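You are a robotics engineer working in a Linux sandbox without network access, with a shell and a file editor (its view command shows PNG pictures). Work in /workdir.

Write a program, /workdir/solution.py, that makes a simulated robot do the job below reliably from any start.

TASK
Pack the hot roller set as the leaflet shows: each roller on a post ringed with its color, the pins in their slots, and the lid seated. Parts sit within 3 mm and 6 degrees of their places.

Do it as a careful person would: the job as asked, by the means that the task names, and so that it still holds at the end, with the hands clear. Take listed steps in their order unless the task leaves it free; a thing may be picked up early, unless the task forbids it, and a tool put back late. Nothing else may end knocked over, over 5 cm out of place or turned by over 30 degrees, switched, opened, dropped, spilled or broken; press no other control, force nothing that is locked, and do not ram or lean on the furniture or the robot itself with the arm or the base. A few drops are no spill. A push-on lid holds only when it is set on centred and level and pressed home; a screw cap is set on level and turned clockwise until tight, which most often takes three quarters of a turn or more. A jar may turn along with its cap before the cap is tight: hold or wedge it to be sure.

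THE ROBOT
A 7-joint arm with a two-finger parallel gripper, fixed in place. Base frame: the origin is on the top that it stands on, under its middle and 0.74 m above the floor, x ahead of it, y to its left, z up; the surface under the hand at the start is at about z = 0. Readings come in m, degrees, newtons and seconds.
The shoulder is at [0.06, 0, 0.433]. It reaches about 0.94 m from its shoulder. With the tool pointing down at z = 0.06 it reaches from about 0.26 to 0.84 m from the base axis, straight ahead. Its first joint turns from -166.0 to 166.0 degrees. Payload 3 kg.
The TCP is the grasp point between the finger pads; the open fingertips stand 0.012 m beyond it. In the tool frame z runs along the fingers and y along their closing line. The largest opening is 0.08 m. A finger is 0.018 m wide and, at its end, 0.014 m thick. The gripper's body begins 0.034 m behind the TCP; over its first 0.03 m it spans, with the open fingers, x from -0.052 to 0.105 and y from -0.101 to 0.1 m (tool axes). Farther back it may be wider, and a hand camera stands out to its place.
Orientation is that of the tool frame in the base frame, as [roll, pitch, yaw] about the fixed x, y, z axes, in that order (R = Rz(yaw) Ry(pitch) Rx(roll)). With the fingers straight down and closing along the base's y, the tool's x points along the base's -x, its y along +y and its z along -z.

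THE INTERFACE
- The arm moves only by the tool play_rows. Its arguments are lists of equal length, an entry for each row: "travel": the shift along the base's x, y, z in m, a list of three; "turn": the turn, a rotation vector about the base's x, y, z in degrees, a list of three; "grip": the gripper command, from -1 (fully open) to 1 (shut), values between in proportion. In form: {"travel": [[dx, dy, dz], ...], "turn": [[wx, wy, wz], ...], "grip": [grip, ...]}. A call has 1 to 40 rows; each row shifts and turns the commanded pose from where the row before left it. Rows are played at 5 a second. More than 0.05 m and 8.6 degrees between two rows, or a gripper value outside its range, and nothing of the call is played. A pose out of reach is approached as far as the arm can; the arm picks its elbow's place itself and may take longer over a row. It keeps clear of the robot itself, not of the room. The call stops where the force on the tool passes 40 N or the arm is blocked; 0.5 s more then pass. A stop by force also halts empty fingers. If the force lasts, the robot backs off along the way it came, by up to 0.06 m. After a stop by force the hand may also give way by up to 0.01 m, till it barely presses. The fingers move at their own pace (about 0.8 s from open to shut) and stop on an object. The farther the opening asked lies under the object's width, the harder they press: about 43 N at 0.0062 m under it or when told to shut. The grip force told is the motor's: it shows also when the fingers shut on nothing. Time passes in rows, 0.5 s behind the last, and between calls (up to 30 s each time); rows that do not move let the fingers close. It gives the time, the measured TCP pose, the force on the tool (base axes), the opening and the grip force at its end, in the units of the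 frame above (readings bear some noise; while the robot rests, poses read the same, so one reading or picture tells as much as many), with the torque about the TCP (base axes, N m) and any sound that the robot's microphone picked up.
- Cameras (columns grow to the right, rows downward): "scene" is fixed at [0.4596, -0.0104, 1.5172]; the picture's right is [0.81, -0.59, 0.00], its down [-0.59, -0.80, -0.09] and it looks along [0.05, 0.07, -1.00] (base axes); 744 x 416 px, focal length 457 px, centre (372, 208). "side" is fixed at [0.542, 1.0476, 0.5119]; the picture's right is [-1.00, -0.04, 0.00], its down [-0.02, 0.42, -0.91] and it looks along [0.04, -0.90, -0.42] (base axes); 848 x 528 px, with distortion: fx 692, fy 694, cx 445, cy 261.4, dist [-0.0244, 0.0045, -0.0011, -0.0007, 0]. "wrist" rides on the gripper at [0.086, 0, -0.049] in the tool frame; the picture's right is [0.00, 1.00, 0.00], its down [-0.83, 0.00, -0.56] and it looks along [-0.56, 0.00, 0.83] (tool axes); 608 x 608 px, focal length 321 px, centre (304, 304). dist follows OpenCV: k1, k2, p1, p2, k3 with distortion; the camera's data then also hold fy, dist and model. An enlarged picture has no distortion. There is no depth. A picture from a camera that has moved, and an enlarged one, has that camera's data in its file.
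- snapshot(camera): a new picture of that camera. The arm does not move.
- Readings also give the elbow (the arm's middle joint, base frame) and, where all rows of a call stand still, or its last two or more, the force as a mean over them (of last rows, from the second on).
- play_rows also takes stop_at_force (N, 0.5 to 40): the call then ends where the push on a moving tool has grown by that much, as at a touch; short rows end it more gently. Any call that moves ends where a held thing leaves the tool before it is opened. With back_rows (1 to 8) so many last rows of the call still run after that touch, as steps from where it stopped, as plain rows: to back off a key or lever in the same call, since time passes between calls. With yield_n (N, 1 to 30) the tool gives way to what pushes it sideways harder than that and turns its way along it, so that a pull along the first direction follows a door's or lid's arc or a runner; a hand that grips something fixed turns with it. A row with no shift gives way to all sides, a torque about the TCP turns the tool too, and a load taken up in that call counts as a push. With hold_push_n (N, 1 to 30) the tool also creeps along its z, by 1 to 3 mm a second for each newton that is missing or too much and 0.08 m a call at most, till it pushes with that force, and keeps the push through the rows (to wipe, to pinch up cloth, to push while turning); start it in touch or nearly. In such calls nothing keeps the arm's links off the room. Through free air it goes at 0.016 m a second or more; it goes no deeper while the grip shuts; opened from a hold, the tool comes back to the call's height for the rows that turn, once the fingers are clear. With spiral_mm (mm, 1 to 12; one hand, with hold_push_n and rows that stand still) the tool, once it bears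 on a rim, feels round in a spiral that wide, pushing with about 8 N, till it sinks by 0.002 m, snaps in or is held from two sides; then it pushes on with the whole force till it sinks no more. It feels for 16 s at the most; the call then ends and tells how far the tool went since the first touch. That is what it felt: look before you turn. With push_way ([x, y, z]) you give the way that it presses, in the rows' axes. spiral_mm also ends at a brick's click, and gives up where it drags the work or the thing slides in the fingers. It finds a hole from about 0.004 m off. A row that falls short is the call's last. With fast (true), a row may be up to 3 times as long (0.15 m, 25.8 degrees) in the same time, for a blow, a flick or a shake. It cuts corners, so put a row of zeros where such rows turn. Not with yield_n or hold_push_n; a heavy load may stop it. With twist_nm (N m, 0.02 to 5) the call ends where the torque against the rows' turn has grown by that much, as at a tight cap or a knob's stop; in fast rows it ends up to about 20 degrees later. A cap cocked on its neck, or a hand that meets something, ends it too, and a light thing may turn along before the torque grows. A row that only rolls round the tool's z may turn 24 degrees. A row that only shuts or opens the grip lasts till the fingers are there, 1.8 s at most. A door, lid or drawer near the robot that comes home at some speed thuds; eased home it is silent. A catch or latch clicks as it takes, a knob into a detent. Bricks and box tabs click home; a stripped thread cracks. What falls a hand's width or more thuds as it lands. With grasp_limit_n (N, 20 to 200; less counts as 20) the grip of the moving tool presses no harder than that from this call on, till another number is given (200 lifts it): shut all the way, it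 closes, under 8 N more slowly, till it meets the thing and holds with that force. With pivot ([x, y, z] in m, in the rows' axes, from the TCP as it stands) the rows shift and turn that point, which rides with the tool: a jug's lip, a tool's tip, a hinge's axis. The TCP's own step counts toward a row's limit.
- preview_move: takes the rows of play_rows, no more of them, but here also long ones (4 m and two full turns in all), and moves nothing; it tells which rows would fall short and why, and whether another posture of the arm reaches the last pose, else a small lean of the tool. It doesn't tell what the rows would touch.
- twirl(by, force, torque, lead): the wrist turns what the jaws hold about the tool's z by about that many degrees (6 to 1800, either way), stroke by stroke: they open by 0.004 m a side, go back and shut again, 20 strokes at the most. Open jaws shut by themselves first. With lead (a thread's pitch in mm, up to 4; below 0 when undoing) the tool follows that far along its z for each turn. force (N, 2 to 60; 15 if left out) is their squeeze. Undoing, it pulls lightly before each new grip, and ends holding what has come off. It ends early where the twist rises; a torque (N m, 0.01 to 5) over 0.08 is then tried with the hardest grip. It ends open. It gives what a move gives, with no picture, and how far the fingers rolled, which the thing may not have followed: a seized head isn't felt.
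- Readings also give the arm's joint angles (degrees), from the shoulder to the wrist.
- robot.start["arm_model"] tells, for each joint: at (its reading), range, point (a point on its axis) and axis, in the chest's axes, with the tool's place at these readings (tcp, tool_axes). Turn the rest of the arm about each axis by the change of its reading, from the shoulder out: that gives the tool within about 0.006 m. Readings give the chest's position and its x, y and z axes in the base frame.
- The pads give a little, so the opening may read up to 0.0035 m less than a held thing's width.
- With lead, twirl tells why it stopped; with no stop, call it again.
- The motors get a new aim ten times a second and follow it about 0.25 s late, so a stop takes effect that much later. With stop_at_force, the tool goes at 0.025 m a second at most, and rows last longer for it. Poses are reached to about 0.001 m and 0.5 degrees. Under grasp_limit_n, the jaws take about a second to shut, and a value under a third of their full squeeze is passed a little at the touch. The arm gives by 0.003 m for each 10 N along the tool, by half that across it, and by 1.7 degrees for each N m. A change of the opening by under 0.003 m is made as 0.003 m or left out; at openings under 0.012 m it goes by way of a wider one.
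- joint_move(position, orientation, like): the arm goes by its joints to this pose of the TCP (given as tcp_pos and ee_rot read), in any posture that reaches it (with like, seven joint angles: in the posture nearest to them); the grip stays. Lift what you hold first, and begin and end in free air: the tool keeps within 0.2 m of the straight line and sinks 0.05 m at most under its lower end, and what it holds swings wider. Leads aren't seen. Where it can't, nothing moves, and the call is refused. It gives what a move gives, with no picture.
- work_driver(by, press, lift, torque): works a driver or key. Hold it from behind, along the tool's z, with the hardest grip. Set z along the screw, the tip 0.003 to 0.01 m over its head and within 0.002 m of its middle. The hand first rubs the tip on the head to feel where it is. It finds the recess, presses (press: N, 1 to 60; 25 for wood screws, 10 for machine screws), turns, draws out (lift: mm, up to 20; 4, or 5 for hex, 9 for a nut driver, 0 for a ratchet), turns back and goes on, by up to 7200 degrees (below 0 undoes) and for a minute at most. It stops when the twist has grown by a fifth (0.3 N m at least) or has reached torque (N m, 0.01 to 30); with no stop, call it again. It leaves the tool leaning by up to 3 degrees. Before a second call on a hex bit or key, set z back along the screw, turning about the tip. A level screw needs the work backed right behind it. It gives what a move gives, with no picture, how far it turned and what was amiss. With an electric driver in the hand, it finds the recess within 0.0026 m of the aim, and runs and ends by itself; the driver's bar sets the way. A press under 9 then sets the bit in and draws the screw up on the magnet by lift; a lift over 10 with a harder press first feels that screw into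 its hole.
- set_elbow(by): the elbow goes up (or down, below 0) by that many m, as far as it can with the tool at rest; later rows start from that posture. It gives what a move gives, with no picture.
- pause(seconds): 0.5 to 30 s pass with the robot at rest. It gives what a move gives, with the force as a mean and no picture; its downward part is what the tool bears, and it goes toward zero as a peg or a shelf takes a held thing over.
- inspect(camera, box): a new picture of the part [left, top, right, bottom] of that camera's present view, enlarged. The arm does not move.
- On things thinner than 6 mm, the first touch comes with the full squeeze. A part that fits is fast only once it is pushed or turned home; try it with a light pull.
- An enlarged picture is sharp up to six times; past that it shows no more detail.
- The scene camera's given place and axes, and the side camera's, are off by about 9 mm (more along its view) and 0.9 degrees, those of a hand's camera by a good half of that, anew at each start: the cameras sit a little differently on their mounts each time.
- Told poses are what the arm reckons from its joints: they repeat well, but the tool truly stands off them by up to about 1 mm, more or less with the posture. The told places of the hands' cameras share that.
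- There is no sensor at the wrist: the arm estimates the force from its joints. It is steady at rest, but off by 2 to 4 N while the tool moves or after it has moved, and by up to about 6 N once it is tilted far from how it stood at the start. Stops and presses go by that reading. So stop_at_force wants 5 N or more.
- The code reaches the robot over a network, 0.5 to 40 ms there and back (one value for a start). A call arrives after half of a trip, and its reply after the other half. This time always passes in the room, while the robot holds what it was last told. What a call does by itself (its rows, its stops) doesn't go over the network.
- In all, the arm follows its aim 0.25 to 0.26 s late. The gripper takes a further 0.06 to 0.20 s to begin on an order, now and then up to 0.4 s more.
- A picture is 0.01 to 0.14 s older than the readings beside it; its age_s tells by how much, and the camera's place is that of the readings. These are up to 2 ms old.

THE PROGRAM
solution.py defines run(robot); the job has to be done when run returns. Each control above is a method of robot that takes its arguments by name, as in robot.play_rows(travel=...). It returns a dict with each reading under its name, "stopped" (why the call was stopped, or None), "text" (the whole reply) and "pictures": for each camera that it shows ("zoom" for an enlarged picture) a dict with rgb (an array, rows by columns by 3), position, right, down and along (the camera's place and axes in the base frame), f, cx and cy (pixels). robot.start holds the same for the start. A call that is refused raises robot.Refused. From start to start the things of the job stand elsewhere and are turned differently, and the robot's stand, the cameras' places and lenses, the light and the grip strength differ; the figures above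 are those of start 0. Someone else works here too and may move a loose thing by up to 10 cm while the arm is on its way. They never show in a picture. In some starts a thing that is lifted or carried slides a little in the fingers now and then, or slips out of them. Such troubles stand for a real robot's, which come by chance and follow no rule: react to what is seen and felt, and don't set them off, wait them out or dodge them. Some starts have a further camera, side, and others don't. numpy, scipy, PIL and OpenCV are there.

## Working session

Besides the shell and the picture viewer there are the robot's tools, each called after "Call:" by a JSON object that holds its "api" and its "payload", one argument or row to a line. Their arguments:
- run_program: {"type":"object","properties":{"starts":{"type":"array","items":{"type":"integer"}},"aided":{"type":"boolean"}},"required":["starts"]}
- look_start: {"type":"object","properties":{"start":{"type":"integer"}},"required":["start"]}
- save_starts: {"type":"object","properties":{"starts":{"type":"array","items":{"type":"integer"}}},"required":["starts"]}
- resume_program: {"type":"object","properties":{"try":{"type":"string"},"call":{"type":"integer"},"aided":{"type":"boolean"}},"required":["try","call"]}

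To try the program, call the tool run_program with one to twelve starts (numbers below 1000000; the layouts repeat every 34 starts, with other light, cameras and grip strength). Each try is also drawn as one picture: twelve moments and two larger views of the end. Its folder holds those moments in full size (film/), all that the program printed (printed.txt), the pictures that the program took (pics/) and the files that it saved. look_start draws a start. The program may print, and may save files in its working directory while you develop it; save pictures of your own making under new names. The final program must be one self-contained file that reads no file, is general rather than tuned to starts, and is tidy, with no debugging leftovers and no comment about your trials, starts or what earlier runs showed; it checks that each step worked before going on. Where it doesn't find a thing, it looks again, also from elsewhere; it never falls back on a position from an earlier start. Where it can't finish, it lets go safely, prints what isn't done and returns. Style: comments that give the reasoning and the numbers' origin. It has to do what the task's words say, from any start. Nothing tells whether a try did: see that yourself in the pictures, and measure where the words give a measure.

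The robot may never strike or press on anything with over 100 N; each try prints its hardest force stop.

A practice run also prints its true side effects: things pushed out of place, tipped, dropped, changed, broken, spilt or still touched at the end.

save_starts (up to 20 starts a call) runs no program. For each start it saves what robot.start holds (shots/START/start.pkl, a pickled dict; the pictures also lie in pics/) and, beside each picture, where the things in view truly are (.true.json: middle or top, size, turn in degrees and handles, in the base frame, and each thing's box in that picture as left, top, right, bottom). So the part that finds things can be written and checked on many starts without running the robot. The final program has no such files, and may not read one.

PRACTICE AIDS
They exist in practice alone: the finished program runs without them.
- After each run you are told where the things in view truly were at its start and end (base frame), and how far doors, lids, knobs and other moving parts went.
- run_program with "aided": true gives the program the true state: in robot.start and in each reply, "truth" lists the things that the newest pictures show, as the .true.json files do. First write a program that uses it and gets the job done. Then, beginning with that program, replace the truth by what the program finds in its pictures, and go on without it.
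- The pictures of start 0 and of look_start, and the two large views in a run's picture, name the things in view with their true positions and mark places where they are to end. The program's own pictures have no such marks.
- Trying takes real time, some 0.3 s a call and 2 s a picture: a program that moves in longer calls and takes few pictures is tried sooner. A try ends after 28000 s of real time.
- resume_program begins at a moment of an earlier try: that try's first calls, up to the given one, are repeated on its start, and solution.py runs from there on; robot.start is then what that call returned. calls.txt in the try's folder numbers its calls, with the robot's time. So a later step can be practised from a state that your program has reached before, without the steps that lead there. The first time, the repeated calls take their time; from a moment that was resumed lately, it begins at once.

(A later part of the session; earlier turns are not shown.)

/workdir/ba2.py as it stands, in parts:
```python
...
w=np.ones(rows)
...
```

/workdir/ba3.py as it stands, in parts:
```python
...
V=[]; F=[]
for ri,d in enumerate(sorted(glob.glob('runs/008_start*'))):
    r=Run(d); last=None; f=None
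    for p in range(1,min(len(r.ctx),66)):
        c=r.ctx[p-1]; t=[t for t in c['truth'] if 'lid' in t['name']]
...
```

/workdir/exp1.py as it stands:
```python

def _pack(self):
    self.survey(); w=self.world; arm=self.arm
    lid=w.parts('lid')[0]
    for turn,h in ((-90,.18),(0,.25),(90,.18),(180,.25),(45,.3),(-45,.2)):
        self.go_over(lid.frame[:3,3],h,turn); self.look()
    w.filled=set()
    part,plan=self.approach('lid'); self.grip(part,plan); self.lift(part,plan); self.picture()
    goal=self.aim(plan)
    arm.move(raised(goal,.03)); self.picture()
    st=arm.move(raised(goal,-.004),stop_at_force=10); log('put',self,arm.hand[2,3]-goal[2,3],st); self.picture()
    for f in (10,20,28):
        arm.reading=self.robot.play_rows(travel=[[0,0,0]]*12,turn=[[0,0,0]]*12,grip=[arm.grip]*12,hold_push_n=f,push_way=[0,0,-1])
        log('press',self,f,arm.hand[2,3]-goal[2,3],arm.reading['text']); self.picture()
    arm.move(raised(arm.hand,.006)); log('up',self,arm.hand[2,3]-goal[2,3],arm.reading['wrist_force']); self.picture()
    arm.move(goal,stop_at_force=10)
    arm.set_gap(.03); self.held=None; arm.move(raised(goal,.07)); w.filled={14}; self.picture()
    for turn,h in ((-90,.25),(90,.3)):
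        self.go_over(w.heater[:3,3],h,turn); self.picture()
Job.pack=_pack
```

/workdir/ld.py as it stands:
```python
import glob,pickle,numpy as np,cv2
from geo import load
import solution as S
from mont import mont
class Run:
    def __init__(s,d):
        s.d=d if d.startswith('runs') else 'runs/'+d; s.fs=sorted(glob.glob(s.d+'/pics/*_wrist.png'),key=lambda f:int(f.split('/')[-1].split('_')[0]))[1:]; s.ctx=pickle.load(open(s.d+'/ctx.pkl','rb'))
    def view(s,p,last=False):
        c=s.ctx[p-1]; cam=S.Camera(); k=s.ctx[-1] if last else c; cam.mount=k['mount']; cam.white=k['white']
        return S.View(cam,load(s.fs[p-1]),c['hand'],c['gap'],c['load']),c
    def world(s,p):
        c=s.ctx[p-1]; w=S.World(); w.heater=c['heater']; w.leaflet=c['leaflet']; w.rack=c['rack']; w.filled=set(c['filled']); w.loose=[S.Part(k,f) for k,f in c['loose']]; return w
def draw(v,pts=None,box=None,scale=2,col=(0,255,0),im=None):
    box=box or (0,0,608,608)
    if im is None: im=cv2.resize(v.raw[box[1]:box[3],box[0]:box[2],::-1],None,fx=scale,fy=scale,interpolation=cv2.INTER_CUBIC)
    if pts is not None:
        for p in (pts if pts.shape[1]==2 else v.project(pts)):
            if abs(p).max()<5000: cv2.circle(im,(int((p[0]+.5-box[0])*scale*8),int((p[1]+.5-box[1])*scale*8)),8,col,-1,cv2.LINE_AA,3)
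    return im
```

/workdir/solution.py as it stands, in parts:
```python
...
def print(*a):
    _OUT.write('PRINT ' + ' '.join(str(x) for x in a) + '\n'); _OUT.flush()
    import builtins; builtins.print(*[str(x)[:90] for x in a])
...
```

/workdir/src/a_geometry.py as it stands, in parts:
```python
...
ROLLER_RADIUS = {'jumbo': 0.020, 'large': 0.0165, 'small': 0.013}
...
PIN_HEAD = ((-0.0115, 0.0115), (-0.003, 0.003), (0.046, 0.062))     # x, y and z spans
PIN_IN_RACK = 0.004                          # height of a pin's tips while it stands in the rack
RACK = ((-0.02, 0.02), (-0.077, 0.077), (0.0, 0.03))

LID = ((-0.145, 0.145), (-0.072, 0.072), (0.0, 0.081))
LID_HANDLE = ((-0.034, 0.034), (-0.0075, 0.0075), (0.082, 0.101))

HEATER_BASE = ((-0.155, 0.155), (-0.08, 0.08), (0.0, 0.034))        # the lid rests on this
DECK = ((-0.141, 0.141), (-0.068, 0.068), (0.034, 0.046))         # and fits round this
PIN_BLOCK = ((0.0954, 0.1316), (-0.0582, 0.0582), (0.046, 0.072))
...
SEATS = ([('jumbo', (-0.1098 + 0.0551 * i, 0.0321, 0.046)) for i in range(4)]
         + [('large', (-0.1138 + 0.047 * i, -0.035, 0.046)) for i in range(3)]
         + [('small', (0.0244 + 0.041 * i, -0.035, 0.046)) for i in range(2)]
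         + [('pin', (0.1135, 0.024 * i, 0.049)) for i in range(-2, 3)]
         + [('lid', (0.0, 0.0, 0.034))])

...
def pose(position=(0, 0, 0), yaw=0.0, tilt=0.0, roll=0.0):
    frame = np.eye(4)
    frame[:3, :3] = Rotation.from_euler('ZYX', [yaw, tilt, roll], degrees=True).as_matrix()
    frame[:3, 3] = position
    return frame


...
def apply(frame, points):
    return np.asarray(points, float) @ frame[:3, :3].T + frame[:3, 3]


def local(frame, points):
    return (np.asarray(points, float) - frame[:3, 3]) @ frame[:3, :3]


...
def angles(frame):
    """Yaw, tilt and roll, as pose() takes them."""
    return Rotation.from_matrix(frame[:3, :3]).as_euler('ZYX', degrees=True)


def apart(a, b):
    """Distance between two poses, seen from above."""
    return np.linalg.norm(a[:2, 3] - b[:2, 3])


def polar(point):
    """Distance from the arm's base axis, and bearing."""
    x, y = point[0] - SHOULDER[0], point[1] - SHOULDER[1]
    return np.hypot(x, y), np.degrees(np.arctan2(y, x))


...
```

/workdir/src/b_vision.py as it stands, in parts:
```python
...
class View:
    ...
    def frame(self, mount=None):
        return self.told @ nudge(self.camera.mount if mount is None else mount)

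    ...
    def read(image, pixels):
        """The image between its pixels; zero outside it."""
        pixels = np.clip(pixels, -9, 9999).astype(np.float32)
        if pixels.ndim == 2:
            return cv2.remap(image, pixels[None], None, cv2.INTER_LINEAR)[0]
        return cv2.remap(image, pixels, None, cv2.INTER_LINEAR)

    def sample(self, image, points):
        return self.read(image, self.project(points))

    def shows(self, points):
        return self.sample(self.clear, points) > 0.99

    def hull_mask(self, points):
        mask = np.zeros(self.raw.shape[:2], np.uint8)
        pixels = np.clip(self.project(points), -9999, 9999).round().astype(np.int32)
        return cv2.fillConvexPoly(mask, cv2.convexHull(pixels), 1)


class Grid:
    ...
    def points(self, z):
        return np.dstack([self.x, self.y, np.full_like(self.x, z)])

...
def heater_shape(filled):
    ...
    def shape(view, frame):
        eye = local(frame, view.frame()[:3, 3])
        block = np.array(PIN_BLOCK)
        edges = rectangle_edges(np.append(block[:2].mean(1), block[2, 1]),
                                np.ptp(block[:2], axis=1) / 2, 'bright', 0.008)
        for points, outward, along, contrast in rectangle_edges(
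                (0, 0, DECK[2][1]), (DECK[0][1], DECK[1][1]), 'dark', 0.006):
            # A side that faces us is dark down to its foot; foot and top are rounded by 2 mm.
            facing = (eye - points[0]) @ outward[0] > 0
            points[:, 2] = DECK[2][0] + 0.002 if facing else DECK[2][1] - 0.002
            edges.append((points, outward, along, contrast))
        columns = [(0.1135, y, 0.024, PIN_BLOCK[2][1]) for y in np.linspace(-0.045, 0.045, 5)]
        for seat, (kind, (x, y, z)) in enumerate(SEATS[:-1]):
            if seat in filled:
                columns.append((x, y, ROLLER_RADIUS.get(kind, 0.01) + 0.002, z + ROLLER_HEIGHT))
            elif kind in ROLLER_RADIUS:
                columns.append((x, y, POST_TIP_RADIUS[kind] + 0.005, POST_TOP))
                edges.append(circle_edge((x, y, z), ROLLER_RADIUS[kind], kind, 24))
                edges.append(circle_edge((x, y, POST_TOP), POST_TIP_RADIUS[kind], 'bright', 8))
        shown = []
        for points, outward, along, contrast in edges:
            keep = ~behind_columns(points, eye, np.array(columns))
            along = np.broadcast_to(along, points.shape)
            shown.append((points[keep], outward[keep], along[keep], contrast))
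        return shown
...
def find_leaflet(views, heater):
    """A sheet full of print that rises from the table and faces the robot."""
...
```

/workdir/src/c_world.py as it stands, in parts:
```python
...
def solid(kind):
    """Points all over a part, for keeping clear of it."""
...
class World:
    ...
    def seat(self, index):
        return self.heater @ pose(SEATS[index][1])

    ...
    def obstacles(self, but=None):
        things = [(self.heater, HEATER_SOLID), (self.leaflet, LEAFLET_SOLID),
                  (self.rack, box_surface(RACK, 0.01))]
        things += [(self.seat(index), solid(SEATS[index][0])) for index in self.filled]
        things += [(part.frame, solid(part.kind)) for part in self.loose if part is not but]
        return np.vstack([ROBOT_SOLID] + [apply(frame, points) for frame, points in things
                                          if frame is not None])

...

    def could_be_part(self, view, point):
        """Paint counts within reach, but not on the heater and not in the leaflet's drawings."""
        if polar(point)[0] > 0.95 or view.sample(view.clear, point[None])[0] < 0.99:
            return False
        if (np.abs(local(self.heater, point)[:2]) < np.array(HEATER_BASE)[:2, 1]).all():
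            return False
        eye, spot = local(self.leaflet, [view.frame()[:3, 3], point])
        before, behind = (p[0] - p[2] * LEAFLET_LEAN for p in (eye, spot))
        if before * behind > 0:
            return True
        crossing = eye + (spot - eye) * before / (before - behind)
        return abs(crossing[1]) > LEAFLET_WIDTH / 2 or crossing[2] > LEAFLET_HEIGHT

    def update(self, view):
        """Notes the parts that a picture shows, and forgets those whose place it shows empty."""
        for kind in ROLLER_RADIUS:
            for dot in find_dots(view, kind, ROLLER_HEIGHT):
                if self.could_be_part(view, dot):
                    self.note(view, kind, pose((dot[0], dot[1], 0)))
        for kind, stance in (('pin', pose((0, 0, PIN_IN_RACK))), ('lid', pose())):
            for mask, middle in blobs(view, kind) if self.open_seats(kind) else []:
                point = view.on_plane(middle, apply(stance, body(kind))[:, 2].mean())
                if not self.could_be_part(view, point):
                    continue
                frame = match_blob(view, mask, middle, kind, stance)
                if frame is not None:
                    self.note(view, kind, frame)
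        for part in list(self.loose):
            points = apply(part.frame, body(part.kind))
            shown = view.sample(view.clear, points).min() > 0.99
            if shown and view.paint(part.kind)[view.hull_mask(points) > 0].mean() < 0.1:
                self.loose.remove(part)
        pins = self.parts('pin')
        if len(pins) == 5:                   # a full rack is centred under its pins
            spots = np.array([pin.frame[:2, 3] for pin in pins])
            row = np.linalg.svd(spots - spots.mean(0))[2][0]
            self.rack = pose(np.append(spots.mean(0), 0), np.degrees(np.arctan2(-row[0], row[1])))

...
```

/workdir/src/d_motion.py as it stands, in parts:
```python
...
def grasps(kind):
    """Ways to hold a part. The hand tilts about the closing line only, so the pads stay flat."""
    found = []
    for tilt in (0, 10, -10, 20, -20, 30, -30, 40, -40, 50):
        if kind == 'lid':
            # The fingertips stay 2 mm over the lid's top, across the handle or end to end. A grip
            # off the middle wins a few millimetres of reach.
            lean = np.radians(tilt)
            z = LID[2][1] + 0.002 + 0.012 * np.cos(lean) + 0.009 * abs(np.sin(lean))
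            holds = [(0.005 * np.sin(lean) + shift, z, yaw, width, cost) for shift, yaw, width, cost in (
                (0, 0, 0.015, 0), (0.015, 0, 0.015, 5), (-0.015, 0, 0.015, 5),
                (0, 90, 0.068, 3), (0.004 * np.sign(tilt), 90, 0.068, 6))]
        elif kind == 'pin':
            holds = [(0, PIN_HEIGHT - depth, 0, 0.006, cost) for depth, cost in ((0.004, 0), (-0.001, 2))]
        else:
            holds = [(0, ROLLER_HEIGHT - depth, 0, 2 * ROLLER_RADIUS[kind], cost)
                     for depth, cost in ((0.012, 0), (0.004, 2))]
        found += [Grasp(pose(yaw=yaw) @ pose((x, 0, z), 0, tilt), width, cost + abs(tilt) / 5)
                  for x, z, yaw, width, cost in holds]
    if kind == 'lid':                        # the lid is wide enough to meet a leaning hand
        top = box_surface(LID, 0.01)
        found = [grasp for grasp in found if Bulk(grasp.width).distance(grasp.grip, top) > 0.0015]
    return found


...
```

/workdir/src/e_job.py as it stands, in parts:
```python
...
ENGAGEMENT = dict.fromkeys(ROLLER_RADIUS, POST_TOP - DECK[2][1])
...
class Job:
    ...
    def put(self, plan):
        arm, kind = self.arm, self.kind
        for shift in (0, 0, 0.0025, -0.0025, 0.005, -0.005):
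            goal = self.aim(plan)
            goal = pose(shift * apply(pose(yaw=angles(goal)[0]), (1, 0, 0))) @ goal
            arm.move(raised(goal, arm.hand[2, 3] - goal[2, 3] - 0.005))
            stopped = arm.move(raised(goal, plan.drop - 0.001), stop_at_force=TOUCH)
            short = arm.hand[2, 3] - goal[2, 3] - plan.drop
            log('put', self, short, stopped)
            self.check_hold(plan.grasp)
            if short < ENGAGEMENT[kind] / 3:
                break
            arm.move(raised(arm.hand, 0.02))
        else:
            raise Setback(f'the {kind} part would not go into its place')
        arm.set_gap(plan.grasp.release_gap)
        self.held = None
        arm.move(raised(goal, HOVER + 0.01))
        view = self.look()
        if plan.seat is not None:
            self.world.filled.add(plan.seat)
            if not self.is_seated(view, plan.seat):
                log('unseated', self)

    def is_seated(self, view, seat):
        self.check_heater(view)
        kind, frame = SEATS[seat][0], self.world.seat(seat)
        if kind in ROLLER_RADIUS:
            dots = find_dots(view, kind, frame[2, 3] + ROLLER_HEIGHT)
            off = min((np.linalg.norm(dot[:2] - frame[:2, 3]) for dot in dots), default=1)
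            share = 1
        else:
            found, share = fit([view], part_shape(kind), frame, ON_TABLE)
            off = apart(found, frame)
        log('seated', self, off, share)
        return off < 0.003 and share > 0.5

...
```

View /workdir/pics/m.png

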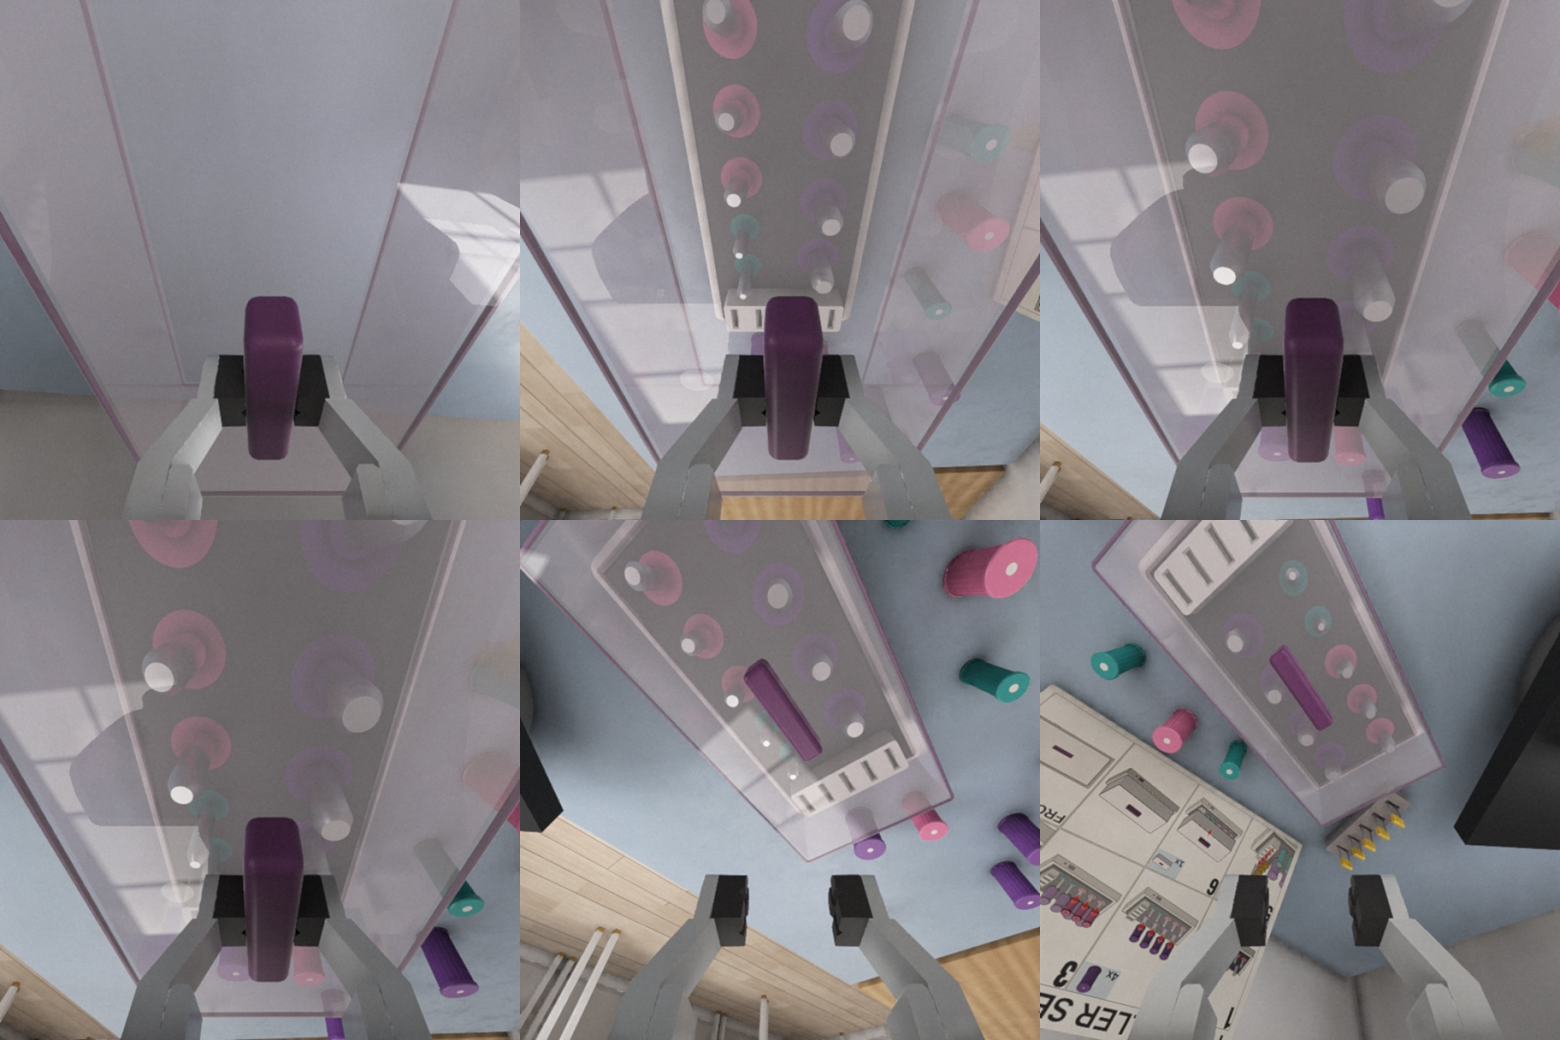

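View /workdir/runs/009_start9/film.png

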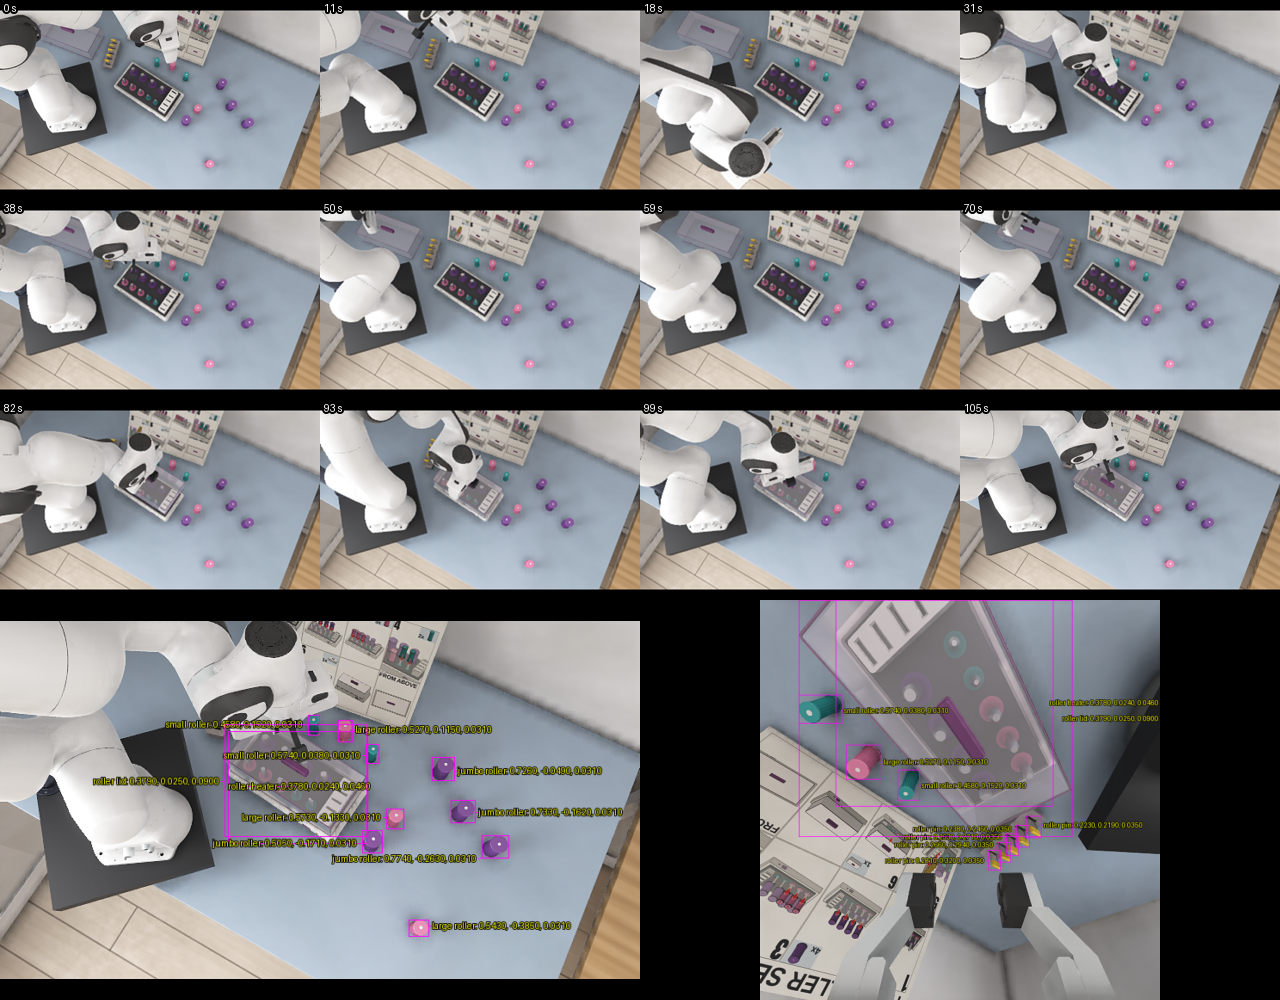

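```bash
cd /workdir && sed -i "s#runs/008_start\*#runs/009_start*#; s/min(len(r.ctx),66)/19/" ba3.py && python3 ba3.py | tail -4; cat start0/pics/000_scene.json | head -c 1500; ls start0 start0/pics
```

```text
[ 34.32   7.41  99.98  81.75  80.28 146.35  72.88] mad 0.34 inl 0.95 2209
[ 34.32   7.42  99.96  81.77  80.28 146.35  72.88] mad 0.34 inl 0.95 2209
[[ 0.5  -0.36  0.44]
 [ 1.72  0.82  0.39]]
{"position": [0.4596, -0.0104, 1.5172], "right": [0.8055, -0.5925, 0.0], "down": [-0.5903, -0.8025, -0.087], "along": [0.0516, 0.0701, -0.9962], "f": 457.2, "cx": 372.0, "cy": 208.0, "age_s": 0.102}start0:
pics

start0/pics:
000_scene.json
000_scene.png
000_side.json
000_side.png
000_wrist.json
000_wrist.png
```

```bash
cd /workdir
python3 - <<'E'
p='src/a_geometry.py'; s=open(p).read()
s=s.replace("LID = ((-0.145, 0.145), (-0.072, 0.072), (0.0, 0.081))","LID = ((-0.146, 0.146), (-0.0728, 0.0728), (0.0, 0.0805))")
s=s.replace("(-0.034, 0.034), (-0.0075, 0.0075), (0.082, 0.101))","(-0.0343, 0.0343), (-0.0075, 0.0075), (0.082, 0.1003))")
s=s.replace("(0.0, 0.034))        # the lid","(0.0, 0.039))        # the lid").replace("(-0.068, 0.068), (0.034, 0.046)","(-0.068, 0.068), (0.039, 0.046)").replace("('lid', (0.0, 0.0, 0.034))","('lid', (0.0, 0.0, 0.039))")
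open(p,'w').write(s)
p='src/b_vision.py'; s=open(p).read()
s=s.replace("""            # A side that faces us is dark down to its foot; foot and top are rounded by 2 mm.
            facing = (eye - points[0]) @ outward[0] > 0
            points[:, 2] = DECK[2][0] + 0.002 if facing else DECK[2][1] - 0.002
""","""            # A side that faces us is dark down to its foot; the top is rounded by 2 mm.
            facing = (eye - points[0]) @ outward[0] > 0
            points[:, 2] = (DECK[2][0] if facing else DECK[2][1]) - 0.002
""")
open(p,'w').write(s)
p='src/c_world.py'; s=open(p).read()
s=s.replace("""        things += [(self.seat(index), solid(SEATS[index][0])) for index in self.filled]
""","""        things += [(self.seat(index) @ pose((0, lean, 0)), solid(SEATS[index][0]))
                   for index in self.filled
                   for lean in ((-PIN_LEAN, PIN_LEAN) if SEATS[index][0] == 'pin' else (0,))]
""")
s=s.replace('''    def could_be_part(self, view, point):
        """Paint counts within reach, but not on the heater and not in the leaflet's drawings."""
        if polar(point)[0] > 0.95 or view.sample(view.clear, point[None])[0] < 0.99:
            return False
''','''    def could_be_part(self, view, kind, point):
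        """Paint counts within reach, but not on the heater and not in the leaflet's drawings."""
        if polar(point)[0] > 0.95 or not view.shows(point[None])[0]:
            return False
        for index in self.filled:
            packed = view.hull_mask(apply(self.seat(index), solid(kind)))
            if SEATS[index][0] == kind and view.sample(packed, point[None])[0]:
                return False
''').replace("could_be_part(view, dot)","could_be_part(view, kind, dot)").replace("could_be_part(view, point)","could_be_part(view, kind, point)")
open(p,'w').write(s)
p='src/a_geometry.py'; s=open(p).read()
s=s.replace("PIN_IN_RACK =","PIN_LEAN = 0.0045                            # a slot's play lets the head lean so far either way\nPIN_IN_RACK =")
open(p,'w').write(s)
p='src/d_motion.py'; s=open(p).read()
s=s.replace("stay 2 mm over","stay 4 mm over").replace("z = LID[2][1] + 0.002 + 0.012","z = LID[2][1] + 0.005 + 0.012").replace("((0.004, 0), (-0.001, 2))","((0.002, 0), (-0.002, 1))")
s=s.replace("(0, 0, 0.015, 0), (0.015, 0, 0.015, 5), (-0.015, 0, 0.015, 5),","(0, 0, 0.016, 0), (0.015, 0, 0.016, 5), (-0.015, 0, 0.016, 5),")
open(p,'w').write(s)
p='src/e_job.py'; s=open(p).read()
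s=s.replace("if short < ENGAGEMENT[kind] / 3:","if ENGAGEMENT[kind] - plan.drop - short > min(0.006, ENGAGEMENT[kind] / 2) + 0.01 * (kind in ROLLER_RADIUS):")
s=s.replace("""            off = apart(found, frame)
""","""            off = np.linalg.norm(local(frame, found[:3, 3]) * (1, 0.4 if kind == 'pin' else 1, 0))
""")
s=s.replace("(0, 0, 0.0025, -0.0025, 0.005, -0.005)","(0, 0.002, -0.002, 0.004, -0.004, 0)")
open(p,'w').write(s)
E
sh build.sh dbg; cat > t7.py <<'E'
from ld import *
for d in sorted(glob.glob('runs/008_start*')):
    r=Run(d); vs=[r.view(p,True)[0] for p in range(1,8)]; h=r.ctx[11]['heater']; l=S.find_leaflet(vs,h); print(d,l[:2,3].round(3),S.angles(l)[0].round(),r.ctx[-1]['leaflet'][:2,3].round(3))
for d,p in (('008_start1',41),('008_start1',42),('008_start1',43),('008_start29',64),('008_start29',40),('008_start13',19),('008_start18',32)):
    r=Run(d); v,c=r.view(p); w=r.world(p); w.loose=[]; w.update(v); print(d,p,[(q.kind,*q.frame[:2,3].round(3).tolist()) for q in w.loose])
E
python3 t7.py
```

```text
runs/008_start1 [0.496 0.337] -4.0 [0.496 0.337]
runs/008_start13 [0.473 0.433] -2.0 [0.473 0.433]
runs/008_start18 [ 0.575 -0.201] -46.0 [ 0.575 -0.201]
runs/008_start29 [0.524 0.161] 2.0 [0.524 0.161]
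runs/008_start32 [ 0.255 -0.53 ] -92.0 [-0.051  0.202]
runs/008_start4 [ 0.617 -0.132] -49.0 [ 0.617 -0.132]
008_start1 41 [('pin', 0.391, 0.574), ('pin', 0.362, 0.567), ('pin', 0.339, 0.56), ('pin', 0.31, 0.552), ('pin', 0.281, 0.544)]
008_start1 42 [('pin', 0.28, 0.544), ('pin', 0.309, 0.552), ('pin', 0.338, 0.56), ('pin', 0.361, 0.566), ('pin', 0.39, 0.574)]
008_start1 43 [('pin', 0.391, 0.574), ('pin', 0.362, 0.567), ('pin', 0.339, 0.56), ('pin', 0.31, 0.552), ('pin', 0.281, 0.544)]
008_start29 64 [('lid', 0.314, 0.72)]
008_start29 40 [('pin', 0.44, 0.558), ('pin', 0.417, 0.539), ('pin', 0.397, 0.524), ('pin', 0.375, 0.505), ('pin', 0.351, 0.486), ('lid', 0.314, 0.723)]
008_start13 19 [('pin', 0.087, 0.593)]
008_start18 32 []
```

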